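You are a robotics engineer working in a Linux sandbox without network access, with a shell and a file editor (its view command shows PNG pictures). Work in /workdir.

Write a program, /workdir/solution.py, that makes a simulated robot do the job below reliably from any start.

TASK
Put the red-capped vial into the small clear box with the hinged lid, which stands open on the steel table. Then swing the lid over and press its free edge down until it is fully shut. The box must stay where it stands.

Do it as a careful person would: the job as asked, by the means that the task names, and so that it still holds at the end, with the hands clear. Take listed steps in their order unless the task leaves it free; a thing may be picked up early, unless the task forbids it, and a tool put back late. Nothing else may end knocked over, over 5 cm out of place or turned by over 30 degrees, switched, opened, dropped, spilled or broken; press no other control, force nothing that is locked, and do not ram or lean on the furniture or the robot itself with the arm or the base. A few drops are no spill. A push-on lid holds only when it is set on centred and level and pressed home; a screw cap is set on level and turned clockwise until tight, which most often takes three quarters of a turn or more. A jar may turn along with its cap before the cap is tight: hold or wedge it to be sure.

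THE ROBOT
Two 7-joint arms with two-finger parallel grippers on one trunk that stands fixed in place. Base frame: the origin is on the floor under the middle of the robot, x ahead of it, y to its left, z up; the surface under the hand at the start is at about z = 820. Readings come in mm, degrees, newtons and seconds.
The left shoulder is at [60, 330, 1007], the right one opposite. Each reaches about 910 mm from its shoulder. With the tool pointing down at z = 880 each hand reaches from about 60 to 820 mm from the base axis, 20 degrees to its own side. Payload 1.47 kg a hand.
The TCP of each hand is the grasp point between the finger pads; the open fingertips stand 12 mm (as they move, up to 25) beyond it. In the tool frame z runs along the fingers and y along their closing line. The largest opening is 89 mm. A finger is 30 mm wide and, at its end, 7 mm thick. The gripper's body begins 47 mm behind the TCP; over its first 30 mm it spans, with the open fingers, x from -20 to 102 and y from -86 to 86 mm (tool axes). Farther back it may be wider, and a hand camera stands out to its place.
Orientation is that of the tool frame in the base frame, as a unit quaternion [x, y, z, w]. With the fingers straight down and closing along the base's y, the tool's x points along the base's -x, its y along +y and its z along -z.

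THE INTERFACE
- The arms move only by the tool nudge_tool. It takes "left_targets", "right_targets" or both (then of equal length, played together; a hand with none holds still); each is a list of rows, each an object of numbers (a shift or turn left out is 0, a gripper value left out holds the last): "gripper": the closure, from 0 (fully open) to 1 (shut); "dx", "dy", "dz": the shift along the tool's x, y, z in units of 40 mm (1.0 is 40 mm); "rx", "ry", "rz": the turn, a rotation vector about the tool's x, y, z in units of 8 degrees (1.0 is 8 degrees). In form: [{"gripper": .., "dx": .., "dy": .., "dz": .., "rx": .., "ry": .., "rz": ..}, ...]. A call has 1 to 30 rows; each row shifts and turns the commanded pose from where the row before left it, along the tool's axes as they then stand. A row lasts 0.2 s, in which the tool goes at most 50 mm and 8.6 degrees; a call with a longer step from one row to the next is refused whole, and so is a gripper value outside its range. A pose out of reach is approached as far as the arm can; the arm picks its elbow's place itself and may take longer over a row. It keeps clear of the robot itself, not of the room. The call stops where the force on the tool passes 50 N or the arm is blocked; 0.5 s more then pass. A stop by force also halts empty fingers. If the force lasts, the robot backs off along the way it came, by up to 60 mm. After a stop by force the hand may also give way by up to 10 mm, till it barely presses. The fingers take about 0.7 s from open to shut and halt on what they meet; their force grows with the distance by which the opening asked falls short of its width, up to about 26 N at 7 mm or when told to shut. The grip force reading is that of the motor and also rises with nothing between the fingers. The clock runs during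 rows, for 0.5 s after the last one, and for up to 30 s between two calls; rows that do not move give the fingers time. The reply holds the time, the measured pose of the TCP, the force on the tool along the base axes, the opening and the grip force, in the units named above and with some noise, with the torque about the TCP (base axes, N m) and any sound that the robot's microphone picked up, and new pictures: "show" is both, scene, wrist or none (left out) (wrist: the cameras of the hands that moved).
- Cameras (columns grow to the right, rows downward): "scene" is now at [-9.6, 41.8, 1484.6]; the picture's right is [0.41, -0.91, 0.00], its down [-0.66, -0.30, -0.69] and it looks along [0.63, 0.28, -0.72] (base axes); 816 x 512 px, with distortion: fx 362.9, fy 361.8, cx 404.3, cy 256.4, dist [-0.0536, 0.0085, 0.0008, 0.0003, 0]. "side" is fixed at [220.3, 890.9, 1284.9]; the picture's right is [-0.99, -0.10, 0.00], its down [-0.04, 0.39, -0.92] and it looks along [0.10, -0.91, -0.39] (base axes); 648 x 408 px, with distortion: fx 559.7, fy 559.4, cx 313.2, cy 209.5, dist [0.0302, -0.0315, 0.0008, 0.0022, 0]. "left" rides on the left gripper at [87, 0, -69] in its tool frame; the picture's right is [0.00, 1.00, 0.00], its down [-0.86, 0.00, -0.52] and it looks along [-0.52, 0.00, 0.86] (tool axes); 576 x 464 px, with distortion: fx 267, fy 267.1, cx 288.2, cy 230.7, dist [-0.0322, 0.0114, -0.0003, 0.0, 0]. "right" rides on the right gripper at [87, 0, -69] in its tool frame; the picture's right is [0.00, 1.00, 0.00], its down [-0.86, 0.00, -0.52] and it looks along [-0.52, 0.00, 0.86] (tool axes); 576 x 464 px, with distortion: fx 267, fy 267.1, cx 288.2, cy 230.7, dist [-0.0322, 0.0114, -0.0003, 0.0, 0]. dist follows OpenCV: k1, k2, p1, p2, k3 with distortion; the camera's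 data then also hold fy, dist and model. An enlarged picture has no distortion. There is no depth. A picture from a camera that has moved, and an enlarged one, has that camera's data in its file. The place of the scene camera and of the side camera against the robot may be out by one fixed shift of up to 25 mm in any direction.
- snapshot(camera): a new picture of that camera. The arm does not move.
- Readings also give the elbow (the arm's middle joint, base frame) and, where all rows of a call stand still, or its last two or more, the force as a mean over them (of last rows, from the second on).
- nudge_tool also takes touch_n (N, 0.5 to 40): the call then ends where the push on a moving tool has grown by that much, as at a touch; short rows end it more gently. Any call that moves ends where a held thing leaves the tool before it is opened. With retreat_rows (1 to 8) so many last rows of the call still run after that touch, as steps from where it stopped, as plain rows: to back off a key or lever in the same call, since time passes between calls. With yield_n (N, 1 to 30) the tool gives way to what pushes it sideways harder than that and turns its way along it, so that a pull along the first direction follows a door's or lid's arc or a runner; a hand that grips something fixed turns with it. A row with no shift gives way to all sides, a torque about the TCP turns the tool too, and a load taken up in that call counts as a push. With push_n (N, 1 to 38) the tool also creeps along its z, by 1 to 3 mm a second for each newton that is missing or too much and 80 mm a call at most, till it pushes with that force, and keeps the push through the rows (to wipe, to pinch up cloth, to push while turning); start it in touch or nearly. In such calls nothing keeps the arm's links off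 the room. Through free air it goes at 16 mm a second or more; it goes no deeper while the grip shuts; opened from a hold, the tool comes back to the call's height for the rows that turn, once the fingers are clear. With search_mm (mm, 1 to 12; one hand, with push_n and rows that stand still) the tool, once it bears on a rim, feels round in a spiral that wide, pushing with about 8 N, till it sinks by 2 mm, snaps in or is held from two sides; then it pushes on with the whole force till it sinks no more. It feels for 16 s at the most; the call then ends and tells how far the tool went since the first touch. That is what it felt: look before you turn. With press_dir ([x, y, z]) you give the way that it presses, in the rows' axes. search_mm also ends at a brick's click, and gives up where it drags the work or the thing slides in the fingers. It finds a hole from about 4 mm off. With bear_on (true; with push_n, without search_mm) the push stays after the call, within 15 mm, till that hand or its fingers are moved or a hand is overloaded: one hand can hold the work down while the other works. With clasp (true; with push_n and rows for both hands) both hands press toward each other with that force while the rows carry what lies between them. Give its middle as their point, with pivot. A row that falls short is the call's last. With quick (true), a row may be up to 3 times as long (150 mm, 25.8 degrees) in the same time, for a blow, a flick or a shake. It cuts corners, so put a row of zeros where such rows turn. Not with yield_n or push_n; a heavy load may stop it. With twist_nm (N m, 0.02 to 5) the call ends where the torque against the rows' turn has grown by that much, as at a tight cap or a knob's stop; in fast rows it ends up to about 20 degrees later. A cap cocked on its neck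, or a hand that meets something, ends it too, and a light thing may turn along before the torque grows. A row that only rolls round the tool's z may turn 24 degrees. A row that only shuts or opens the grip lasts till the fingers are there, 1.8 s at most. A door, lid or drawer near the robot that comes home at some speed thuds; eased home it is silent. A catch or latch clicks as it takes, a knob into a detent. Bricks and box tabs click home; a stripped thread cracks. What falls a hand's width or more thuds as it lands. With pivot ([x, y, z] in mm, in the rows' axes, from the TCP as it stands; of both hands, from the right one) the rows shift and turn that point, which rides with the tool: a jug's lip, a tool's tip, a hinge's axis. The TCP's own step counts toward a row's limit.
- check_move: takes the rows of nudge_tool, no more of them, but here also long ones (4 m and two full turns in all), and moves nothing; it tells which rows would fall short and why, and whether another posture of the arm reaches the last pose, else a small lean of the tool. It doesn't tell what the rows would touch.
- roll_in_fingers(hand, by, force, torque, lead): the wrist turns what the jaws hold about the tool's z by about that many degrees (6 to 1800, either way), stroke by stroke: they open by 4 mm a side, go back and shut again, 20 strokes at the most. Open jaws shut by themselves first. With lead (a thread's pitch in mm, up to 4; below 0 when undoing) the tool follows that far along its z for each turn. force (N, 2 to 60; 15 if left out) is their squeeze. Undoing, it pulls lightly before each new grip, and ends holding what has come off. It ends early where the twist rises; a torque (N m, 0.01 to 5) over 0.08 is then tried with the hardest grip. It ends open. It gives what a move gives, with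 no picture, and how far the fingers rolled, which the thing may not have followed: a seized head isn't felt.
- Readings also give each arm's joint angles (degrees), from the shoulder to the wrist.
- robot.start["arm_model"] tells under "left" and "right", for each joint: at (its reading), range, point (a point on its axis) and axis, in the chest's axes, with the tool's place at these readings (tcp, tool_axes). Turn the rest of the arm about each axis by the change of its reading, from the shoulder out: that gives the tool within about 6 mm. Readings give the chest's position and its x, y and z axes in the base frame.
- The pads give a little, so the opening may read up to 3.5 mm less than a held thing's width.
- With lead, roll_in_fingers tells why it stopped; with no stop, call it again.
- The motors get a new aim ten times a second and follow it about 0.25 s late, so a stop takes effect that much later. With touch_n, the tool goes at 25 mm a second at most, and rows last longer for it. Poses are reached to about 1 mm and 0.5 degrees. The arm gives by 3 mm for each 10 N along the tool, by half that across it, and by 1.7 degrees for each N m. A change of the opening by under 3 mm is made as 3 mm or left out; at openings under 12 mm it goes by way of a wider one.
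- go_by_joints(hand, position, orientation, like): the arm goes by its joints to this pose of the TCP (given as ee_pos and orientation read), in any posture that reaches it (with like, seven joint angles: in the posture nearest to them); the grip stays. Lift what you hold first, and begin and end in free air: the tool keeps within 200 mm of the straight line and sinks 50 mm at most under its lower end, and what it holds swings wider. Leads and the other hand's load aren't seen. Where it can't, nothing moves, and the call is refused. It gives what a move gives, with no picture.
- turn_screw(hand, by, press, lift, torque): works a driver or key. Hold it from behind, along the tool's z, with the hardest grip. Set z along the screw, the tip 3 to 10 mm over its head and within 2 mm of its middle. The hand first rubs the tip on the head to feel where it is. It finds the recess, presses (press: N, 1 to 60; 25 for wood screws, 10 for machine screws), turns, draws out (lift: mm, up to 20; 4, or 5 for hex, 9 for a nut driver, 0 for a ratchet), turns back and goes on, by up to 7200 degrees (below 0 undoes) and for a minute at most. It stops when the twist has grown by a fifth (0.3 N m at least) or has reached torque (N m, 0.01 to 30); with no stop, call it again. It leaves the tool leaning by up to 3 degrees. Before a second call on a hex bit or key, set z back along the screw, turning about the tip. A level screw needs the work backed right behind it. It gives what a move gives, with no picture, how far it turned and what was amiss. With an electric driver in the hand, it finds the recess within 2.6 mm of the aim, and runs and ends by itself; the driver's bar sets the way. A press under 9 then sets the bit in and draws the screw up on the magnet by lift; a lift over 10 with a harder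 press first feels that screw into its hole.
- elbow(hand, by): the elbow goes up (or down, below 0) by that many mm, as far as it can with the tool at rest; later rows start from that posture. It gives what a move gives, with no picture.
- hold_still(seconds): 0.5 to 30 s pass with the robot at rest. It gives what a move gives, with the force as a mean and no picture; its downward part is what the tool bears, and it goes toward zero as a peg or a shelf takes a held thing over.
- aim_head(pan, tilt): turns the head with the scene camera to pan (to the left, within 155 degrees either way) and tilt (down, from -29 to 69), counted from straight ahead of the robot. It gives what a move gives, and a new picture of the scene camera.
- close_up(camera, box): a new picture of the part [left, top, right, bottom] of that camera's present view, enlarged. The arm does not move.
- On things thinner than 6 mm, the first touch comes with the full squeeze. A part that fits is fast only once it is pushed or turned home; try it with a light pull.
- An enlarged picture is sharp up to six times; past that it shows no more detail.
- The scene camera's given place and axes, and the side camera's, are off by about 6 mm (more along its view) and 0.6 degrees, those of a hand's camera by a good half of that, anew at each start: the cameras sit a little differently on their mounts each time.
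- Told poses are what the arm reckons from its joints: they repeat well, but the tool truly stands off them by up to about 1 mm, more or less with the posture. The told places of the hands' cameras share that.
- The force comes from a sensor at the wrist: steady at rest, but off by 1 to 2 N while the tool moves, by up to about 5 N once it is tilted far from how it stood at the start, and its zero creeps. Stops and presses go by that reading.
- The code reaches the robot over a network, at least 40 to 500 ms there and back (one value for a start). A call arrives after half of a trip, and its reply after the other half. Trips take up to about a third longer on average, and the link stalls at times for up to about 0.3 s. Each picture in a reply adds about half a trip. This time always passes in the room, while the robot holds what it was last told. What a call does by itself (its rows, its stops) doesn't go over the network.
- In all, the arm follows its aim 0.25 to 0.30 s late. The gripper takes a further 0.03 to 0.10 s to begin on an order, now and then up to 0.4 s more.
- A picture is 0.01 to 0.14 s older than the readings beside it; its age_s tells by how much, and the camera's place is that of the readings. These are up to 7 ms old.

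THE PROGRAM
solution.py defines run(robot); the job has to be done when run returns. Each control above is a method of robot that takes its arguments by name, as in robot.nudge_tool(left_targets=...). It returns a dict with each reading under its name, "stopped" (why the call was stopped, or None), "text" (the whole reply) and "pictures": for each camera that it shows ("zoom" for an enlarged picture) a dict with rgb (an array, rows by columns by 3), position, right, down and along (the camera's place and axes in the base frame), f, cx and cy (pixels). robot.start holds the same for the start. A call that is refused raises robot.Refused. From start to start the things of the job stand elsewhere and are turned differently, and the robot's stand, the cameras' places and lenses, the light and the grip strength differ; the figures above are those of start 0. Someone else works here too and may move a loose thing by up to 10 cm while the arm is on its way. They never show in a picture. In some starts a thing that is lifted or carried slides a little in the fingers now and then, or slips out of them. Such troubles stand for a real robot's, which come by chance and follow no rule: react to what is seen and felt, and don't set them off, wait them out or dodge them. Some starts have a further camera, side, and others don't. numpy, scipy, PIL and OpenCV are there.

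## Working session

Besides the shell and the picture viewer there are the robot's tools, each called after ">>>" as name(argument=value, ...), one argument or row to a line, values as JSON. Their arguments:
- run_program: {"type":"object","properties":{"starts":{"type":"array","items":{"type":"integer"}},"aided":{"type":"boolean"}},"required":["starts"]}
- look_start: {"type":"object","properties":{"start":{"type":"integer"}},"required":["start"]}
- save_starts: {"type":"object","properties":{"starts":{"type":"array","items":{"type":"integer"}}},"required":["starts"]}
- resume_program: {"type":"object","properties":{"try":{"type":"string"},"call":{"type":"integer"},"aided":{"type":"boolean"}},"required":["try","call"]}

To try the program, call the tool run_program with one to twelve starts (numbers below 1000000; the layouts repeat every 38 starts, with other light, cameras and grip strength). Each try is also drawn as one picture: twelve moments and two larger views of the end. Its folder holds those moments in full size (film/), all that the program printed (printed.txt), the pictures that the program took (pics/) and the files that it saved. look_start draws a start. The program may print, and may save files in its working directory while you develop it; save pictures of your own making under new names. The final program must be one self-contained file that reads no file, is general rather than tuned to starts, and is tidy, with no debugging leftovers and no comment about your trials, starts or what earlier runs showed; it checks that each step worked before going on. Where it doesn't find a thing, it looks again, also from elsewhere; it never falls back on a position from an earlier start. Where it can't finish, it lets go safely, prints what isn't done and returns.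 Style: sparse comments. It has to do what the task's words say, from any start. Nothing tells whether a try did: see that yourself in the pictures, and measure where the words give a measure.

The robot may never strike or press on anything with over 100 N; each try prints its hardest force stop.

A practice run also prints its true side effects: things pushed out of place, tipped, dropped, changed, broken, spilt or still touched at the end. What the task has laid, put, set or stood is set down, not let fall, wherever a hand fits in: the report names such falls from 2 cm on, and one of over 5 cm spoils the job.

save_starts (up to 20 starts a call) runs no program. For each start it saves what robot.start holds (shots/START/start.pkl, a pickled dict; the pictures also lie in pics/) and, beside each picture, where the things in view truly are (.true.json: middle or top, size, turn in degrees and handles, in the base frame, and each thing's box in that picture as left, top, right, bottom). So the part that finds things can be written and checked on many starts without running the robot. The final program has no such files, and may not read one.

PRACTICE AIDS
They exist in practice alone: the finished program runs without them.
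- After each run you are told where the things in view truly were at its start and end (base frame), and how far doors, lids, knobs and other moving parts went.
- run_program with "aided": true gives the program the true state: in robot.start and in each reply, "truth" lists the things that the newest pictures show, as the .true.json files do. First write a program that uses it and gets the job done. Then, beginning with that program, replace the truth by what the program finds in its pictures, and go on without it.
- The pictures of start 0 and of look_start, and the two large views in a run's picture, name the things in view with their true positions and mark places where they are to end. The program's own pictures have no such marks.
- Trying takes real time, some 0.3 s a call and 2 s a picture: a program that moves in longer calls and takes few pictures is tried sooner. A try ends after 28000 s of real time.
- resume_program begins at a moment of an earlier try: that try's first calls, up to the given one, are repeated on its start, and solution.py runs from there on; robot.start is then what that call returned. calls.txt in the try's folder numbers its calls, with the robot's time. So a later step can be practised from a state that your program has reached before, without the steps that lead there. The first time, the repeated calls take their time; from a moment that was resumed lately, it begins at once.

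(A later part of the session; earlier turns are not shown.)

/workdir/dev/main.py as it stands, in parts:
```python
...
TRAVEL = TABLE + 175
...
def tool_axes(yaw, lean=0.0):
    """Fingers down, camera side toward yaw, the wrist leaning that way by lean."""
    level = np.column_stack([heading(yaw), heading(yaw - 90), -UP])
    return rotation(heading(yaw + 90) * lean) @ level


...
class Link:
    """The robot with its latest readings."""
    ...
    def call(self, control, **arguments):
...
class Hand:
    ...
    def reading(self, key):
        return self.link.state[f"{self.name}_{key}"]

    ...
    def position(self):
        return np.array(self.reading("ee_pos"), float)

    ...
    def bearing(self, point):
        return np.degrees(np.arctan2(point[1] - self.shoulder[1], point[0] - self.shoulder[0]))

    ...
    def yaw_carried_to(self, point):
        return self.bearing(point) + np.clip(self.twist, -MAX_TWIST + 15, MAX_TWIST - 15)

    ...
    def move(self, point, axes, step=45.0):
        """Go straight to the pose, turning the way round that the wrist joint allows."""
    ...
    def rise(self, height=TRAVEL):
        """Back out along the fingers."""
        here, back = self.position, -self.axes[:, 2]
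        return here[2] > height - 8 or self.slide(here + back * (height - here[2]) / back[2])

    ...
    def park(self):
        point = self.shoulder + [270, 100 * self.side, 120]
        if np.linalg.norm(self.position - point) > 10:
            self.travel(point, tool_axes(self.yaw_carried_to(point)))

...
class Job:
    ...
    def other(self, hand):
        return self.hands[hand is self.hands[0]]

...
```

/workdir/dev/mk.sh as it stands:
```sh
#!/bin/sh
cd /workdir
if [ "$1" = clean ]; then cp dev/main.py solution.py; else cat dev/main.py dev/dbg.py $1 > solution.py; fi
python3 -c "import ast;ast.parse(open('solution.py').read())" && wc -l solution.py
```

```bash
cd /workdir; cut -c1-210 runs/015_start84/trace.txt; python3 dev/brief.py $(ls -d runs/015_* | grep -v start84); ls runs/015_start84/pics | head -60 | tr '\n' ' '
```

```text
#0 lens_error (,[ 419.2  342.8 1177.2],[..],88.70) -> [3.5 3.  1.8]
#0 lens_error (,[ 462.1  -20.4 1102.1],[..],88.70) -> [0.8 0.8 0. ]
#0 box_hints ((,,)) -> ([630.5 228.5 312.5],[280.5 -92.5  91. ],[593.5 473.  179.5])
#1     mv right 12  [329.9, -430.0, 1127.5] F [-0.1, 0.4, -0.3] w 88.7 J7 -131.5 t 4.8  
#2     mv left 9  [649.2, 245.2, 1010.6] F [0.3, 0.3, 0.2] w 88.7 J7 -108.5 t 7.2  
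#3 find_boxes Box([632.5 229.  313. ] s=0.90 lid=110.0) next Box([633.5 230.  492.5] s=0.59 lid=110.0)
#3 inspect_box (,left,[630.5 228.5 312.5]) -> Box([632.5 229.  313. ] s=0.90 lid=110.0)
#3 vial_hints ((,,)) -> ([ 411.7 -132.2  854.5])
#4     mv left 11  [413.9, -93.0, 993.3] F [-0.2, -0.3, -0.4] w 88.7 J7 -107.7 t 10.8  
#6     mv left 3  [414.4, -109.3, 995.2] F [0.3, 0.4, -0.5] w 88.7 J7 -99.5 t 12.1  
#7     mv left 15  [412.3, -110.8, 995.8] F [0.3, 0.0, 0.6] w 88.7 J7 -92.8 t 13.2  
#8     mv left 8  [399.8, 170.5, 1090.2] F [-0.3, 0.2, -0.2] w 88.7 J7 -82.6 t 15.6  
#10     mv left 8  [329.6, 429.9, 1126.3] F [-0.1, -0.2, 0.1] w 88.7 J7 -66.0 t 18.1  
#11     mv right 8  [399.7, -169.7, 1090.1] F [-0.1, -0.2, -0.2] w 88.7 J7 -143.1 t 20.5  
#13     mv right 8  [330.0, -429.7, 1127.7] F [-0.1, -0.4, -0.2] w 88.7 J7 -131.3 t 23.1  
#14 vial_hints ((,,)) -> ([ 412.  -132.1  854.5])
#15     mv left 15  [408.4, -91.6, 993.6] F [0.2, 0.2, 0.0] w 88.7 J7 -94.7 t 28.3  
#17     mv left 3  [410.2, -108.3, 994.4] F [0.2, -0.3, 0.1] w 88.7 J7 -93.8 t 29.4  
#18     mv left 15  [409.0, -109.8, 994.5] F [0.0, 0.0, -0.1] w 88.7 J7 -87.5 t 30.4  
#19     mv left 13  [521.4, 330.3, 1088.5] F [-0.2, 0.2, 0.1] w 88.7 J7 -82.2 t 33.7  
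#21     mv left 6  [330.0, 429.6, 1128.0] F [0.0, 0.1, -0.3] w 88.7 J7 -66.9 t 35.8  
#22     mv right 6  [519.3, -331.3, 1090.6] F [0.0, 0.1, -0.4] w 88.7 J7 -141.8 t 38.5  
#24     mv right 6  [331.6, -429.1, 1127.6] F [0.0, -0.4, 0.0] w 88.7 J7 -131.6 t 41.3  
#25 vial_hints ((,,)) -> ([ 399.2 -139.6  854.5])
#26     mv left 15  [394.0, -99.7, 996.1] F [0.0, 0.4, -0.1] w 88.7 J7 -95.9 t 47.3  
#28     mv left 3  [395.9, -113.5, 996.1] F [-0.2, 0.0, 0.1] w 88.7 J7 -88.7 t 49.1  
#29     mv left 15  [395.3, -115.0, 997.6] F [-0.2, 0.0, 0.0] w 88.7 J7 -78.2 t 50.4  
#30     mv left 9  [520.4, 148.9, 1089.1] F [-0.1, -0.2, 0.0] w 88.7 J7 -77.1 t 52.9  
#32     mv left 10  [330.2, 429.6, 1126.9] F [0.0, 0.1, 0.1] w 88.7 J7 -54.8 t 56.5  
#33     mv right 10  [518.1, -149.8, 1090.6] F [0.0, -0.1, -0.3] w 88.7 J7 -142.1 t 60.0  
#35     mv right 10  [330.9, -429.0, 1127.6] F [0.0, -0.1, -0.2] w 88.7 J7 -131.4 t 63.6  
#36 vial_hints ((,,)) -> ([ 412.  -131.5  854.5])
#37     mv left 15  [400.3, -93.1, 996.4] F [0.0, 0.1, -0.1] w 88.7 J7 -82.3 t 69.9  
#39     mv left 3  [405.6, -110.6, 996.9] F [-0.2, 0.2, -0.3] w 88.7 J7 -81.3 t 71.0  
#40     mv left 15  [405.9, -112.5, 997.8] F [-0.3, 0.0, -0.1] w 88.7 J7 -74.3 t 72.9  
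#41     mv left 2  [406.4, -112.1, 1000.4] F [0.0, -0.1, -0.2] w 88.7 J7 -75.1 t 73.8  
015_start81 dv 2 db 4 box 0.83 still 0.76 cap 0.0 sd [1.2] pz [893.5] gap ['-1'] lean ['8'] [] ['heard: thud']
015_start82 dv 2 db 3 box 0.85 still 0.77 cap 0.0 sd [2.2] pz [893.4] gap ['-2'] lean ['8'] [] ['heard: thud']
015_start83 dv 1 db 3 box 0.79 still 0.60 cap 0.0 sd [0.3] pz [893.5] gap ['-3'] lean ['8'] [] ['heard: thud']
015_start85 dv 2 db 2 box 0.87 still 0.76 cap 0.0 sd [4.3] pz [893.2] gap ['-2'] lean ['8'] [] ['heard: thud']
015_start86 dv 2 db 2 box 0.90 still 0.80 cap 0.0 sd [0.6] pz [893.0] gap ['-1'] lean ['8'] [] []
015_start87 dv 1 db 3 box 0.89 still 0.73 cap 0.0 sd [0.1] pz [894.0] gap ['-1'] lean ['8'] [] ['heard: thud']
015_start88 dv 5 db 4 box 0.86 still 0.72 cap 0.0 sd [0.4] pz [893.5] gap ['-2'] lean ['8'] [] []
015_start89 dv 6 db 17 box 0.86 still 0.72 cap 0.0 sd [-0.1] pz [892.2, 892.4] gap ['2'] lean ['8'] ['swing_and_press'] ['heard: thud']
015_start90 dv 1 db 3 box 0.83 still 0.69 cap 0.0 sd [1.3] pz [892.8] gap ['-2'] lean ['8'] [] ['heard: thud']
000_left.json 000_left.png 000_right.json 000_right.png 000_scene.json 000_scene.png 000_side.json 000_side.png 004_left.json 004_left.png 006_left.json 006_left.png 011_left.json 011_left.png 015_right.json 015_right.png 017_scene.json 017_scene.png 019_left.json 019_left.png 024_left.json 024_left.png 028_right.json 028_right.png 031_scene.json 031_scene.png 033_left.json 033_left.png 038_left.json 038_left.png 042_right.json 042_right.png 045_scene.json 045_scene.png 047_left.json 047_left.png 
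```

View /workdir/runs/015_start84/film.png

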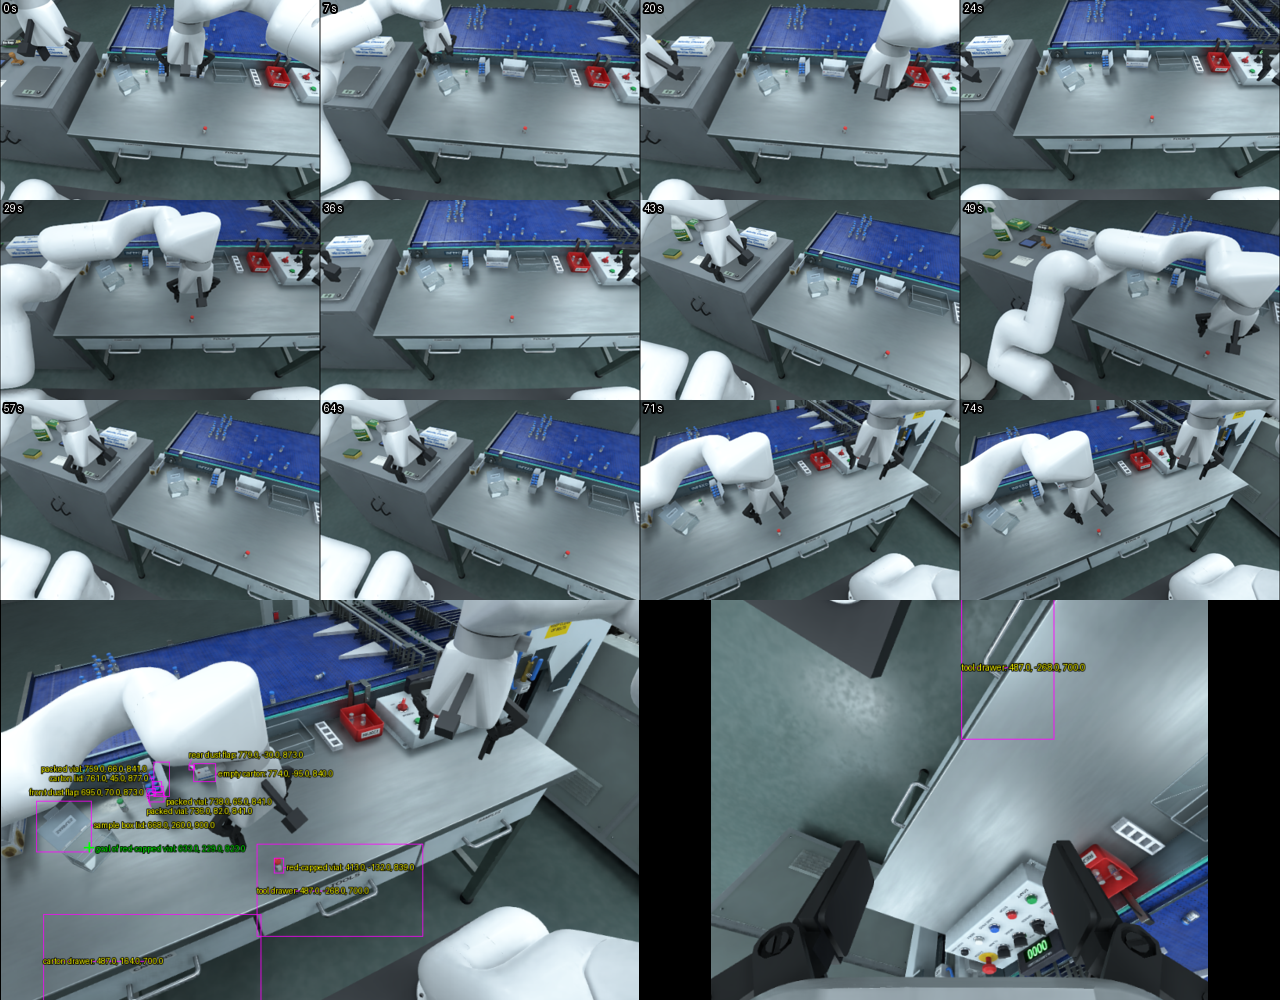

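```bash
cd /workdir; head -c 2500 runs/015_start84/calls.txt; echo; ls runs/015_start84; python3 - <<'E'
import pickle
for s in (8,0):
    d=pickle.load(open(f'shots/{s}/start.pkl','rb'))
    print(s,d['left_joint angles'],d['left_elbow'],d['left_ee_pos'],d['right_joint angles'],d['right_elbow'])
print({k:v for k,v in d['arm_model']['left'].items() if k in('range','at','point','axis')})
print({k:v for k,v in d['arm_model']['right'].items() if k in('range',)})
E
cut -c1-200 runs/015_start89/trace.txt | tail -42 | grep -v find_boxes
```

```text
1 4.8 s nudge_tool
2 7.2 s nudge_tool
3 7.4 s snapshot
4 10.8 s nudge_tool
5 11.0 s snapshot
6 12.1 s nudge_tool
7 13.2 s nudge_tool
8 15.6 s nudge_tool
9 15.7 s snapshot
10 18.1 s nudge_tool
11 20.5 s nudge_tool
12 20.6 s snapshot
13 23.1 s nudge_tool
14 24.3 s aim_head
15 28.3 s nudge_tool
16 28.4 s snapshot
17 29.4 s nudge_tool
18 30.4 s nudge_tool
19 33.7 s nudge_tool
20 33.9 s snapshot
21 35.8 s nudge_tool
22 38.5 s nudge_tool
23 38.6 s snapshot
24 41.3 s nudge_tool
25 42.7 s aim_head
26 47.3 s nudge_tool
27 47.4 s snapshot
28 49.1 s nudge_tool
29 50.4 s nudge_tool
30 52.9 s nudge_tool
31 53.0 s snapshot
32 56.5 s nudge_tool
33 60.0 s nudge_tool
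34 60.1 s snapshot
35 63.6 s nudge_tool
36 65.3 s aim_head
37 69.9 s nudge_tool
38 70.1 s snapshot
39 71.0 s nudge_tool
40 72.9 s nudge_tool
41 73.8 s nudge_tool

calls.txt
film
film.png
pics
printed.txt
solution.py
trace.txt
views.pkl
8 [70.9, -41.6, -37.9, 119.1, -24.2, 95.4, -141.7] [37.1, 494.9, 1253.9] [378.8, 266.0, 1109.5] [42.4, -15.8, 4.9, 105.1, 1.4, 90.6, -132.8] [34.9, -346.1, 1302.9]
0 [-46.7, -23.4, 15.2, 106.4, 6.0, 96.2, 147.9] [22.1, 270.0, 1296.0] [372.2, 480.0, 1163.1] [43.6, 4.1, 5.3, 92.1, -0.4, 83.7, -130.9] [109.9, -276.0, 1294.9]
{'at': [-46.7, -23.37, 15.15, 106.39, 5.98, 96.22, 147.9], 'range': [[-175.0, 175.0], [-116.0, 118.0], [-175.0, 175.0], [-3.0, 181.0], [-175.0, 175.0], [-95.0, 178.0], [-175.0, 175.0]], 'point': [[60.0, 330.0, 0.0], [60.0, 330.0, 0.0], [-19.7, 245.4, 269.0], [22.2, 269.8, 289.1], [307.8, 439.4, 402.8], [307.8, 439.4, 402.8], [372.2, 479.8, 305.8]], 'axis': [[0.0, 0.0, -1.0], [-0.7278, 0.6858, 0.0], [0.2721, 0.2887, -0.9179], [-0.538, 0.8366, 0.1037], [-0.8422, -0.5281, -0.1084], [-0.5313, 0.8472, 0.0001], [0.0, -0.0002, 1.0]]}
{'range': [[-175.0, 175.0], [-116.0, 118.0], [-175.0, 175.0], [-3.0, 181.0], [-175.0, 175.0], [-95.0, 178.0], [-175.0, 175.0]]}
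#34 inspect_box (,right,[ 614.5 -105.   276.5],(110.00)) -> Box([ 613.5 -105.5  277.5] s=0.88 lid=110.0)
#35     mv right 1  [639.6, -102.7, 1009.5] F [-0.1, 0.0, -0.1] w 88.8 J7 -172.8 t 51.5  
#36     mv right 1  [638.6, -102.3, 1009.8] F [0.4, -0.1, -0.5] w 88.8 J7 -172.9 t 52.5  
#37 inspect_box (,right,[ 613.5 -105.5  277.5],(110.00,85,55,25)) -> Box([ 613. -105.  277.] s=0.88 lid=110.0)
#38     mv right 1  [638.5, -102.0, 1010.0] F [0.2, 0.0, 0.0] w 0.0 J7 -172.9 t 56.0  
#39     mv right 2  [700.4, -94.4, 995.1] F [0.2, -0.3, -0.1] w 0.0 J7 -172.2 t 57.2  
#40   refine ([ 614. -105.  277.],0.86)
#40 box_is_still_there (,right) -> True
#41     mv right 3 3 [700.3, -93.8, 942.8] F [0.1, -0.1, 0.2] w 0.0 J7 -173.9 t 60.2  
#42     mv right 29 5 [602.3, -106.6, 904.4] F [0.3, -0.4, 0.1] w 0.0 J7 -172.8 t 66.7  
#43     mv right 19 9.0 [603.3, -106.5, 892.2] F [-0.8, -1.0, 8.8] w 0.0 J7 -173.1 t 71.2  ['heard: thud']
#44     mv right 6  [602.5, -106.7, 916.2] F [0.1, 0.0, -0.2] w 0.0 J7 -172.9 t 73.1  
#44 swing_and_press (,right) -> False
#45     mv right 4  [602.2, -107.0, 995.1] F [0.1, -0.2, -0.2] w 0.0 J7 -170.9 t 74.6  
#46     mv right 1  [602.2, -107.0, 994.7] F [0.1, -0.2, -0.3] w 88.8 J7 -170.9 t 76.2  
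#47     mv right 2  [638.2, -101.3, 1009.9] F [0.0, 0.0, 0.2] w 88.8 J7 -173.0 t 77.3  
#48 inspect_box (,right,[ 613. -105.  277.],(110.00,85,55,25)) -> Box([ 611.  -105.   276.5] s=0.86 lid=0)
#49     mv right 1  [638.1, -101.8, 1010.0] F [-0.1, -0.2, -0.3] w 0.0 J7 -173.0 t 80.8  
#50     mv right 2  [698.6, -95.3, 994.4] F [0.2, -0.2, 0.0] w 0.0 J7 -172.1 t 82.0  
#51   refine ([ 613.5 -105.   276. ],0.73)
#51 box_is_still_there (,right) -> True
#52     mv right 3 3 [698.2, -94.7, 943.0] F [0.2, -0.3, 0.2] w 0.0 J7 -174.1 t 85.0  
#53     mv right 29 5 [600.9, -106.0, 904.5] F [0.3, -0.1, -0.1] w 0.0 J7 -173.2 t 91.5  
#54     mv right 19 9.0 [601.8, -106.2, 892.4] F [-0.2, -0.2, 1.0] w 0.0 J7 -173.4 t 96.2 stopped in row 19 (right hand): the force on the tool changed by as much as was asked; the commanded pose now 
#55     mv right 6  [601.2, -106.7, 921.7] F [0.2, 0.0, -0.3] w 0.0 J7 -172.4 t 98.0  
#55 swing_and_press (,right) -> True
#56     mv right 1  [601.3, -106.7, 921.9] F [0.2, -0.1, -0.3] w 88.8 J7 -172.4 t 99.5  
#57     mv right 1  [585.9, -107.4, 924.6] F [0.2, -0.3, 0.1] w 88.8 J7 -172.0 t 100.4  
#58 lid_gap (,[ 611.  -105.   276.5]) -> 2
#58 lid_looks_shut (,right) -> True
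#59     mv right 6  [586.1, -107.5, 1035.5] F [0.4, -0.1, -0.1] w 88.8 J7 -170.6 t 102.6  
```

```bash
cd /workdir; cat > dev/x_reach.py <<'E'

def _exp(robot):
    job=Job(robot); h=job.hands[0]
    print(h.reading('joint angles'),h.reading('elbow'),h.position,h.shoulder)
    ax=h.axes; d=(np.array([412,-172,995.])-h.position)@ax/40/3
    rows=[dict(dx=d[0],dy=d[1],dz=d[2])]*3
    print(robot.check_move(left_targets=rows)['text'][:900])
    r=job.link.call('nudge_tool',left_targets=rows); print(r['text'][:1200])
    r=job.link.call('nudge_tool',left_targets=rows); print(h.reading('joint angles'),h.reading('elbow'),h.position)
_run=_exp
E
dev/mk.sh dev/x_reach.py; python3 - <<'E'
import pickle
for s in range(38):
    d=pickle.load(open(f'/workdir/shots/{s}/start.pkl','rb'))
    print(s,[round(x) for x in d['left_joint angles']],[round(x) for x in d['right_joint angles']])
E
sed -n 1,22p runs/009_start46/trace.txt | cut -c1-170
```

```text
1057 solution.py
0 [-47, -23, 15, 106, 6, 96, 148] [44, 4, 5, 92, 0, 84, -131]
1 [41, -19, -6, 103, -2, 95, -145] [66, -33, -25, 110, -14, 100, -138]
2 [65, -56, -30, 117, -26, 112, -143] [35, 12, 7, 80, -1, 88, -138]
3 [-61, -48, 28, 114, 22, 110, 146] [46, 6, 4, 84, 0, 91, -131]
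4 [32, -12, 15, 96, 3, 96, -134] [76, -41, -40, 118, -26, 95, -139]
5 [-71, -26, 42, 113, 17, 87, 147] [45, -12, 4, 97, 1, 95, -131]
6 [-60, -38, 29, 123, 17, 92, 143] [47, 9, 5, 86, -1, 86, -128]
7 [68, -36, -28, 119, -16, 94, -135] [57, -23, -19, 115, -7, 87, -140]
8 [71, -42, -38, 119, -24, 95, -142] [42, -16, 5, 105, 1, 91, -133]
9 [-63, -20, 27, 111, 9, 87, 142] [30, 11, 12, 82, -2, 87, -138]
10 [48, -37, -25, 116, -15, 98, -155] [40, -15, 7, 104, 2, 91, -133]
11 [-55, -22, 16, 110, 6, 92, 140] [51, 1, 5, 81, 0, 98, -124]
12 [64, -21, -23, 111, -8, 88, -138] [70, -29, -28, 107, -13, 99, -137]
13 [33, -14, 14, 101, 3, 92, -134] [76, -40, -41, 118, -25, 94, -139]
14 [-60, -37, 29, 124, 17, 90, 144] [51, -3, 4, 90, 0, 93, -125]
15 [-34, -11, 16, 107, 3, 84, 161] [49, -6, 4, 96, 0, 90, -127]
16 [37, -10, 3, 106, 0, 84, -140] [66, -31, -25, 108, -13, 100, -138]
17 [-60, -30, 30, 110, 15, 96, 148] [43, 4, 4, 80, 0, 95, -133]
18 [63, -30, -23, 107, -11, 100, -140] [82, -24, -48, 113, -18, 84, -141]
19 [49, -18, -12, 106, -4, 92, -143] [58, -25, -20, 115, -8, 88, -140]
20 [62, -28, -23, 113, -11, 93, -139] [70, -26, -28, 105, -12, 98, -137]
21 [67, -32, -25, 107, -13, 102, -138] [56, -19, -17, 112, -6, 87, -140]
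22 [65, -41, -33, 112, -22, 103, -146] [36, -9, 4, 107, 1, 82, -140]
23 [50, -34, -27, 123, -15, 89, -152] [25, 2, 9, 84, 0, 94, -146]
24 [68, -23, -26, 102, -10, 99, -138] [57, -29, -20, 120, -10, 87, -140]
25 [84, -47, -39, 109, -29, 109, -135] [99, -17, -40, 98, -11, 94, -120]
26 [64, -50, -30, 115, -25, 109, -145] [40, -2, 4, 92, 0, 91, -136]
27 [26, 2, 8, 83, 0, 94, -146] [91, -44, -52, 109, -34, 100, -139]
28 [73, -38, -29, 115, -18, 99, -134] [36, -9, 4, 108, 1, 81, -140]
29 [39, -15, -3, 100, -1, 95, -144] [66, -34, -25, 113, -14, 98, -137]
30 [-47, -37, 25, 127, 15, 88, 154] [44, 4, 4, 89, 0, 87, -132]
31 [36, -8, 5, 111, 1, 77, -140] [63, -43, -24, 120, -16, 100, -138]
32 [84, -45, -45, 108, -31, 104, -139] [58, -18, -19, 99, -6, 98, -141]
33 [48, -23, -12, 118, -5, 84, -143] [62, -26, -23, 115, -10, 89, -139]
34 [67, -32, -25, 106, -13, 103, -138] [60, -22, -21, 111, -8, 90, -140]
35 [54, -28, -18, 111, -8, 96, -142] [73, -24, -41, 115, -15, 84, -144]
36 [37, -36, -20, 128, -12, 86, -159] [56, -10, -14, 104, -2, 86, -138]
37 [-78, -28, 39, 102, 17, 100, 141] [48, -5, 4, 86, 0, 99, -128]
#0 lens_error (,[ 326.1  216.4 1150. ],[..],88.80) -> [1.8 5.  0.4]
#0 lens_error (,[ 390.5  -26.2 1087.1],[..],88.80) -> [-1.5  1.   3.2]
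#0 box_hints ((,,)) -> ([631.5 227.  312.5],[372.   60.   90.5],[313.5  -5.  456. ])
#1     mv right 11  [330.1, -430.6, 1126.6] F [-0.2, 0.1, 0.4] w 88.8 J7 -123.1 t 4.9  
#2     mv left 10  [650.2, 244.3, 1010.6] F [0.1, 0.3, 0.9] w 88.8 J7 -137.5 t 7.5  
#3       TRUE vial [413.0, -132.0, 839.0] 0 box [633.0, 229.0, 843.0] -48.0 lid 110.1
#3 find_boxes Box([633.  229.5 311. ] s=0.91 lid=110.0) next Box([634.  229.5 491.5] s=0.60 lid=110.0)
#3 inspect_box (,left,[631.5 227.  312.5]) -> Box([633.  229.5 311. ] s=0.91 lid=110.0)
#3 vial_hints ((,,)) -> ([ 410.2 -131.7  854.5])
#4     mv left 11  [412.2, -91.9, 994.6] F [0.4, 0.3, 0.6] w 88.8 J7 -134.2 t 10.9  
#5       TRUE vial [413.0, -132.0, 839.0] 0 box [633.0, 229.0, 823.0] -48.0 lid 110.1
#6     mv left 3  [408.0, -172.1, 995.4] F [0.1, -0.3, 0.5] w 88.8 J7 -130.4 t 12.2  
#7       TRUE vial [413.0, -132.0, 839.0] 0 box [633.0, 229.0, 823.0] -48.0 lid 110.1
#7 locate_cap ((,)) -> [ 411.8 -132.4  855. ]
#7 read_vial ((,)) -> Vial([ 412.1 -132.4  854.5] ax=[0. 0. 1.] n=383)
#7 plan_grasp (left,Vial([ 412.1 -132.4  854.5] ax=[0. 0. 1.] n=383),Box([633.  229.5 311. ] s=0.91 lid=110.0),-129.06) -> Grasp([ 409.9 -132.4  859.3] yaw=180 lean=8 w=1
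#8     mv left 1  [407.7, -171.7, 995.2] F [-0.1, 0.1, 0.3] w 35.7 J7 -130.4 t 13.9  
#9     mv left 2  [391.1, -132.5, 995.0] F [0.2, -0.3, 0.9] w 35.7 J7 -123.2 t 15.0  
#10       TRUE vial [413.0, -132.0, 839.0] 0 box [633.0, 229.0, 823.0] -48.0 lid 110.1
#10 cap_shift (left,[ 412.1 -132.4  854.5]) -> [0.3 0.  0. ]
#11     mv left 3 4 [398.3, -132.1, 943.0] F [-0.1, -0.1, 0.7] w 35.7 J7 -124.1 t 17.9  
#12       TRUE vial [413.0, -132.0, 839.0] 0 box [633.0, 229.0, 823.0] -48.0 lid 110.1
```

>>> resume_program(
  try="015_start84",
  call=5,
)

```text
start 84: the program crashed; ended at 11 s after 0 calls; force stops 0; side effects: none; picture: runs/016_start84/film.png
truly, at the start (base frame, mm): red-capped vial middle [413.0, -132.0, 839.0], turned 171.0 degrees; lidded sample box top [633.0, 229.0, 823.0], turned -48.0 degrees; sample box lid middle [668.0, 260.0, 900.0], turned to 110.1 degrees (shut 0.0, open 115.0); front dust flap middle [695.0, 70.0, 873.0], turned to 112.0 degrees (shut 0.0, open 150.0); packed vial middle [717.0, 63.0, 841.0], turned -75.0 degrees; packed vial middle [715.0, 80.0, 841.0], turned 153.0 degrees; carton lid middle [761.0, 45.0, 877.0], turned to 125.0 degrees (shut 0.0, open 165.0); packed vial middle [738.0, 65.0, 841.0], turned -37.0 degrees; rear dust flap middle [779.0, -30.0, 873.0], turned to 118.0 degrees (shut 0.0, open 150.0); packed vial middle [736.0, 82.0, 841.0], turned 81.0 degrees; lidded sample box middle [633.0, 229.0, 843.0], turned -48.0 degrees; packed vial middle [759.0, 66.0, 841.0], turned 126.0 degrees; front dust flap middle [770.0, -159.0, 873.0], turned to 112.0 degrees (shut 0.0, open 150.0); packed vial middle [758.0, 83.0, 841.0], turned 39.0 degrees; flip-off cap middle [739.0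, 155.0, 856.0], turned -90.0 degrees; filled carton middle [759.0, 75.0, 840.0], turned -86.0 degrees
truly, at the end (base frame, mm): red-capped vial middle [413.0, -132.0, 839.0], turned 171.0 degrees; lidded sample box top [633.0, 229.0, 823.0], turned -48.0 degrees; sample box lid middle [668.0, 260.0, 900.0], turned to 110.1 degrees (shut 0.0, open 115.0); front dust flap middle [695.0, 70.0, 873.0], turned to 112.0 degrees (shut 0.0, open 150.0); tool drawer middle [487.0, -268.0, 700.0], slid to 0.0 (shut 0.0, open 300.0); packed vial middle [717.0, 63.0, 841.0], turned -75.0 degrees; packed vial middle [715.0, 80.0, 841.0], turned 153.0 degrees; front dust flap middle [770.0, -159.0, 873.0], turned to 112.0 degrees (shut 0.0, open 150.0); rear dust flap middle [779.0, -30.0, 873.0], turned to 118.0 degrees (shut 0.0, open 150.0); carton lid middle [761.0, 45.0, 877.0], turned to 125.0 degrees (shut 0.0, open 165.0); packed vial middle [738.0, 65.0, 841.0], turned -37.0 degrees; empty carton middle [774.0, -95.0, 840.0], turned -4.0 degrees; packed vial middle [736.0, 82.0, 841.0], turned 81.0 degrees; carton drawer middle [487.0, 164.0, 700.0], slid to 0.0 (shut 0.0, open 300.0); carton lid middle [804.0, -97.0, 877.0], turned to 125.0 degrees (shut 0.0, open 165.0); packed vial middle [759.0, 66.0, 841.0], turned 126.0 degrees
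truly, parts that move: sample box lid turns from 0 (shut) to 115 (open) degrees: 110.1 at the start, 110.1 to 110.1 on the way, 110.1 at the end; front dust flap turns from 0 (shut) to 150 (open) degrees: 112 at the start, 112 to 112 on the way, 112 at the end; carton lid turns from 0 (shut) to 165 (open) degrees: 125 at the start, 125 to 125 on the way, 125 at the end; rear dust flap turns from 0 (shut) to 150 (open) degrees: 118 at the start, 118 to 118 on the way, 118 at the end; front dust flap turns from 0 (shut) to 150 (open) degrees: 112 at the start, 112 to 112 on the way, 112 at the end; front dust flap turns from 0 (shut) to 150 (open) degrees: 112 at the start, 112 to 112 on the way, 112 at the end; kitchen scale tare button slides from 0 (shut) to 2 (open) mm: -0 at the start, -0 to -0 on the way, -0 at the end; front dust flap turns from 0 (shut) to 150 (open) degrees: 112 at the start, 112 to 112 on the way, 112 at the end
Traceback (most recent call last):
  File "solution.py", line 1044, in run
    try: _run(robot)
         ~~~~^^^^^^^
  File "solution.py", line 1050, in _exp
    job=Job(robot); h=job.hands[0]
  File "solution.py", line 708, in __init__
    self.overview = [hand.view_of(pictures[hand.name]) for hand in self.hands] + [View(pictures["scene"])]
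                                  ~~~~~~~~^^^^^^^^^^^
KeyError: 'right'
```

```bash
cd /workdir; cat > dev/x_reach.py <<'E'

def _exp(robot):
    link=Link(robot); print(sorted(link.state))
    link.state.setdefault('arm_model',{'left':{'point':[[60,330,0]]}})
    h=Hand(link,'left')
    print(h.reading('joint angles'),h.reading('elbow'),h.position,h.shoulder)
    ax=h.axes; d=(np.array([412,-172,995.])-h.position)@ax/40/3
    rows=[dict(dx=d[0],dy=d[1],dz=d[2])]*3
    print(robot.check_move(left_targets=rows)['text'][:900])
    r=link.call('nudge_tool',left_targets=rows); print(r['text'][:1200])
    r=link.call('nudge_tool',left_targets=rows); print(h.reading('joint angles'),h.reading('elbow'),h.position)
_run=_exp
E
dev/mk.sh dev/x_reach.py
```

```text
1059 solution.py
```

>>> resume_program(
  try="015_start84",
  call=5,
)

```text
start 84: the program ran to its end; ended at 15 s after 3 calls; force stops 0; side effects: none; picture: runs/017_start84/film.png
truly, at the start (base frame, mm): red-capped vial middle [413.0, -132.0, 839.0], turned 171.0 degrees; lidded sample box top [633.0, 229.0, 823.0], turned -48.0 degrees; sample box lid middle [668.0, 260.0, 900.0], turned to 110.1 degrees (shut 0.0, open 115.0); front dust flap middle [695.0, 70.0, 873.0], turned to 112.0 degrees (shut 0.0, open 150.0); packed vial middle [717.0, 63.0, 841.0], turned -75.0 degrees; packed vial middle [715.0, 80.0, 841.0], turned 153.0 degrees; carton lid middle [761.0, 45.0, 877.0], turned to 125.0 degrees (shut 0.0, open 165.0); packed vial middle [738.0, 65.0, 841.0], turned -37.0 degrees; rear dust flap middle [779.0, -30.0, 873.0], turned to 118.0 degrees (shut 0.0, open 150.0); packed vial middle [736.0, 82.0, 841.0], turned 81.0 degrees; lidded sample box middle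 [633.0, 229.0, 843.0], turned -48.0 degrees; packed vial middle [759.0, 66.0, 841.0], turned 126.0 degrees; front dust flap middle [770.0, -159.0, 873.0], turned to 112.0 degrees (shut 0.0, open 150.0); packed vial middle [758.0, 83.0, 841.0], turned 39.0 degrees; flip-off cap middle [739.0, 155.0, 856.0], turned -90.0 degrees; filled carton middle [759.0, 75.0, 840.0], turned -86.0 degrees
truly, at the end (base frame, mm): red-capped vial middle [413.0, -132.0, 839.0], turned 171.0 degrees; lidded sample box top [633.0, 229.0, 823.0], turned -48.0 degrees; sample box lid middle [668.0, 260.0, 900.0], turned to 110.1 degrees (shut 0.0, open 115.0); tool drawer middle [487.0, -268.0, 700.0], slid to 0.0 (shut 0.0, open 300.0); front dust flap middle [695.0, 70.0, 873.0], turned to 112.0 degrees (shut 0.0, open 150.0); front dust flap middle [770.0, -159.0, 873.0], turned to 112.0 degrees (shut 0.0, open 150.0); packed vial middle [717.0, 63.0, 841.0], turned -75.0 degrees; packed vial middle [715.0, 80.0, 841.0], turned 153.0 degrees; rear dust flap middle [779.0, -30.0, 873.0], turned to 118.0 degrees (shut 0.0, open 150.0); empty carton middle [774.0, -95.0, 840.0], turned -4.0 degrees; carton lid middle [761.0, 45.0, 877.0], turned to 125.0 degrees (shut 0.0, open 165.0); packed vial middle [738.0, 65.0, 841.0], turned -37.0 degrees; packed vial middle [736.0, 82.0, 841.0], turned 81.0 degrees; carton lid middle [804.0, -97.0, 877.0], turned to 125.0 degrees (shut 0.0, open 165.0); carton drawer middle [487.0, 164.0, 700.0], slid to 0.0 (shut 0.0, open 300.0); packed vial middle [759.0, 66.0, 841.0], turned 126.0 degrees
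truly, parts that move: sample box lid turns from 0 (shut) to 115 (open) degrees: 110.1 at the start, 110.1 to 110.1 on the way, 110.1 at the end; front dust flap turns from 0 (shut) to 150 (open) degrees: 112 at the start, 112 to 112 on the way, 112 at the end; carton lid turns from 0 (shut) to 165 (open) degrees: 125 at the start, 125 to 125 on the way, 125 at the end; rear dust flap turns from 0 (shut) to 150 (open) degrees: 118 at the start, 118 to 118 on the way, 118 at the end; front dust flap turns from 0 (shut) to 150 (open) degrees: 112 at the start, 112 to 112 on the way, 112 at the end; front dust flap turns from 0 (shut) to 150 (open) degrees: 112 at the start, 112 to 112 on the way, 112 at the end; kitchen scale tare button slides from 0 (shut) to 2 (open) mm: -0 at the start, -0 to -0 on the way, -0 at the end; front dust flap turns from 0 (shut) to 150 (open) degrees: 112 at the start, 112 to 112 on the way, 112 at the end
['arm_model', 'chest axes', 'chest position', 'clock', 'head pan, tilt', 'left_contact_force', 'left_ee_pos', 'left_elbow', 'left_gripper_force', 'left_joint angles', 'left_orientation', 'left_torque', 'left_width', 'pictures', 'right_contact_force', 'right_ee_pos', 'right_elbow', 'right_gripper_force', 'right_joint angles', 'right_orientation', 'right_torque', 'right_width', 'stopped', 'taken', 'text']
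[172.8, -38.1, -101.9, 91.6, -37.7, 81.3, -107.7] [254.1, 303.1, 1231.0] [414.2 -93.6 994.1] [  60.3  329.9 1007.1]
left hand would fall short: row 1, 2, 3 (row 1: joint 1 at its end (1 is at the shoulder); short by 10.0 mm and 0.0 degrees; another posture of the arm reaches the last pose)
clock: 12.9
left_ee_pos: [412.7, -109.4, 994.1]
left_orientation: [0.018, 1.0, -0.001, 0.001]
left_contact_force: [0.0, 0.0, -0.2]
left_torque: [0.0, -0.01, 0.0]
left_width: 88.7
left_gripper_force: 0.1
left_joint angles: [175.3, -51.3, -91.7, 87.0, -51.4, 90.4, -100.3]
left_elbow: [293.1, 297.0, 1189.0]
left hand out of reach, approached as far as the arm can: row 1 (row 1: joint 1 at its end (1 is at the shoulder); short by 10.0 mm and 0.0 degrees)
right_ee_pos: [330.2, -429.6, 1127.3]
right_orientation: [0.485, 0.875, -0.001, 0.002]
right_contact_force: [0.0, 0.0, -0.1]
right_torque: [0.0, 0.0, 0.0]
right_width: 88.7
right_gripper_force: 0.2
right_joint angles: [3.0, -36.9, -14.6, 121.7, -8.8, 94.2, -131.4]
right_elbow: [-75.0, -349.9, 1271.9]
left joints allow a turn about the tool's z of: [70.0, -270.0]
chest position: [0.2, 0.0, 1007.1]
chest axes: [[1.0, 0.0, 0.0], [0.0, 1.0, 0.0], [0.0, 0.0, 1.0]]
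head pan, tilt: [6.0, 49.8]
[175.4, -51.3, -91.8, 86.8, -51.4, 90.5, -100.4] [293.1, 295.9, 1189.0] [ 413.8 -109.   994.1]
```

>>> save_starts(
  starts=[84],
)

```text
shots/84: start.pkl, pics/000_scene.true.json, pics/000_right.true.json, pics/000_left.true.json, pics/000_side.true.json
```

```bash
cd /workdir; python3 - <<'E'
import pickle
d=pickle.load(open('shots/84/start.pkl','rb'))
print(d['left_joint angles'],d['left_elbow'],d['left_ee_pos'],d['right_joint angles'])
print(d['arm_model']['right']['axis'])
E
cat > dev/x_reach.py <<'E'

def _exp(robot):
    job=Job(robot)
    J=lambda h,t: print(h.name,t,np.round(h.position).astype(int),np.round(h.reading('joint angles')).astype(int),np.round(h.reading('elbow')).astype(int),'b %.0f tw %.0f'%(h.bearing(h.position),h.twist),job.link.state['clock'])
    def tour(h):
        for x,y in ((650,245),(412,-92),(412,-172),(340,60),(640,-10),(330,430),(600,0),(450,400)):
            p=np.array([x,y*h.side,TRAVEL+15]); ok=h.move(p,tool_axes(h.yaw_carried_to(p))); J(h,ok)
    for h in job.hands[:1]:
        job.other(h).park(); J(h,'start')
        for x,y in ((650,245),(412,-92)):
            p=np.array([x,y*h.side,TRAVEL+15]); ok=h.move(p,tool_axes(h.yaw_carried_to(p))); J(h,ok)
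        h.rise(TRAVEL+70)
        like=[-h.side*h.bearing(h.position),15,0,80,0,90,h.side*h.twist]
        r=job.link.call('go_by_joints',hand=h.name,position=h.position.tolist(),orientation=list(h.reading('orientation')),like=[float(x) for x in like])
        print(r['stopped'],[l for l in r['text'].split('\n') if ':' not in l[:22]]); J(h,'joints')
        tour(h)
_run=_exp
E
dev/mk.sh dev/x_reach.py
```

```text
[84.2, -43.3, -48.1, 98.4, -32.9, 110.4, -147.4] [81.2, 508.0, 1244.1] [419.2, 342.8, 1177.2] [28.7, 6.5, 9.7, 87.0, -1.1, 86.5, -141.6]
[[0.0, 0.0, 1.0], [-0.4801, 0.8772, 0.0], [0.0999, 0.0547, 0.9935], [-0.6201, 0.7843, 0.0192], [0.7823, 0.62, -0.0601], [-0.6211, 0.7837, 0.0002], [0.0001, 0.0003, -1.0]]
1064 solution.py
```

>>> run_program(
  starts=[84],
  aided=true,
)

```text
start 84: the program ran to its end; ended at 36 s after 13 calls; force stops 0; side effects: none; picture: runs/019_start84/film.png
truly, at the start (base frame, mm): red-capped vial middle [413.0, -132.0, 839.0], turned 171.0 degrees; lidded sample box top [633.0, 229.0, 823.0], turned -48.0 degrees; sample box lid middle [668.0, 260.0, 900.0], turned to 110.1 degrees (shut 0.0, open 115.0); front dust flap middle [695.0, 70.0, 873.0], turned to 112.0 degrees (shut 0.0, open 150.0); packed vial middle [717.0, 63.0, 841.0], turned -75.0 degrees; packed vial middle [715.0, 80.0, 841.0], turned 153.0 degrees; carton lid middle [761.0, 45.0, 877.0], turned to 125.0 degrees (shut 0.0, open 165.0); packed vial middle [738.0, 65.0, 841.0], turned -37.0 degrees; rear dust flap middle [779.0, -30.0, 873.0], turned to 118.0 degrees (shut 0.0, open 150.0); packed vial middle [736.0, 82.0, 841.0], turned 81.0 degrees; lidded sample box middle [633.0, 229.0, 843.0], turned -48.0 degrees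; packed vial middle [759.0, 66.0, 841.0], turned 126.0 degrees; front dust flap middle [770.0, -159.0, 873.0], turned to 112.0 degrees (shut 0.0, open 150.0); packed vial middle [758.0, 83.0, 841.0], turned 39.0 degrees; flip-off cap middle [739.0, 155.0, 856.0], turned -90.0 degrees; filled carton middle [759.0, 75.0, 840.0], turned -86.0 degrees
truly, at the end (base frame, mm): red-capped vial middle [413.0, -132.0, 839.0], turned 171.0 degrees; lidded sample box top [633.0, 229.0, 823.0], turned -48.0 degrees; sample box lid middle [668.0, 260.0, 900.0], turned to 110.1 degrees (shut 0.0, open 115.0); kitchen scale tare button middle [524.0, 645.0, 879.0], slid to -0.0 (shut 0.0, open 2.0); front dust flap middle [705.0, 411.0, 873.0], turned to 112.0 degrees (shut 0.0, open 150.0); lidded sample box middle [633.0, 229.0, 843.0], turned -48.0 degrees; carton lid middle [769.0, 382.0, 877.0], turned to 125.0 degrees (shut 0.0, open 165.0); oil-stained carton middle [769.0, 412.0, 840.0], turned -90.0 degrees; kitchen scale middle [610.0, 700.0, 869.0], turned -90.0 degrees; carton drawer middle [487.0, 164.0, 700.0], slid to 0.0 (shut 0.0, open 300.0); rear dust flap middle [835.0, 411.0, 873.0], turned to 118.0 degrees (shut 0.0, open 150.0); flip-off cap middle [739.0, 155.0, 856.0], turned -90.0 degrees; green-capped vial middle [739.0, 155.0, 837.0], turned -90.0 degrees; front dust flap middle [695.0, 70.0, 873.0], turned to 112.0 degrees (shut 0.0, open 150.0); packed vial middle [715.0, 80.0, 841.0], turned 153.0 degrees
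truly, parts that move: sample box lid turns from 0 (shut) to 115 (open) degrees: 110.1 at the start, 110.1 to 110.1 on the way, 110.1 at the end; front dust flap turns from 0 (shut) to 150 (open) degrees: 112 at the start, 112 to 112 on the way, 112 at the end; carton lid turns from 0 (shut) to 165 (open) degrees: 125 at the start, 125 to 125 on the way, 125 at the end; rear dust flap turns from 0 (shut) to 150 (open) degrees: 118 at the start, 118 to 118 on the way, 118 at the end; front dust flap turns from 0 (shut) to 150 (open) degrees: 112 at the start, 112 to 112 on the way, 112 at the end; front dust flap turns from 0 (shut) to 150 (open) degrees: 112 at the start, 112 to 112 on the way, 112 at the end; kitchen scale tare button slides from 0 (shut) to 2 (open) mm: -0 at the start, -0 to -0 on the way, -0 at the end; front dust flap turns from 0 (shut) to 150 (open) degrees: 112 at the start, 112 to 112 on the way, 112 at the end
left start [ 419  343 1177] [  84  -43  -48   98  -33  110 -147] [  81  508 1244] b 2 tw -182 3.3
left True [ 650  245 1011] [ 145  -44 -109   75  -41   89 -128] [ 264  414 1207] b -8 tw -150 5.8
left True [ 412  -93 1011] [ 172  -40  -98   90  -40   85 -125] [ 259  305 1227] b -50 tw -150 8.9
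None []
left joints [ 412  -92 1064] [  46   14    5   83   -1   82 -149] [ 142  238 1278] b -50 tw -150 13.7
left True [ 650  244 1010] [  17   25  -12   78    5   78 -153] [ 225  291 1251] b -8 tw -150 16.8
left True [ 412  -92 1010] [  46   14    5   92   -2   74 -149] [ 143  238 1278] b -50 tw -150 19.6
left True [ 413 -172 1011] [  49   29    8   71   -4   80 -148] [ 176  184 1239] b -55 tw -150 20.9
left True [ 339   60 1010] [  43  -17    1  128    0   70 -150] [  32  354 1302] b -44 tw -150 23.1
left True [ 641   -9 1009] [  32   43   -3   50    2   84 -151] [ 263  208 1187] b -30 tw -150 25.6
left True [ 329  430 1008] [   7  -42  -21  143  -14   77 -136] [ -94  367 1259] b 20 tw -150 29.4
left True [ 601    1 1010] [  34   34   -4   62    2   84 -151] [ 236  217 1219] b -31 tw -150 32.8
left True [ 450  400 1010] [  12  -17  -20  126   -6   70 -145] [  27  355 1302] b 10 tw -150 36.2
```

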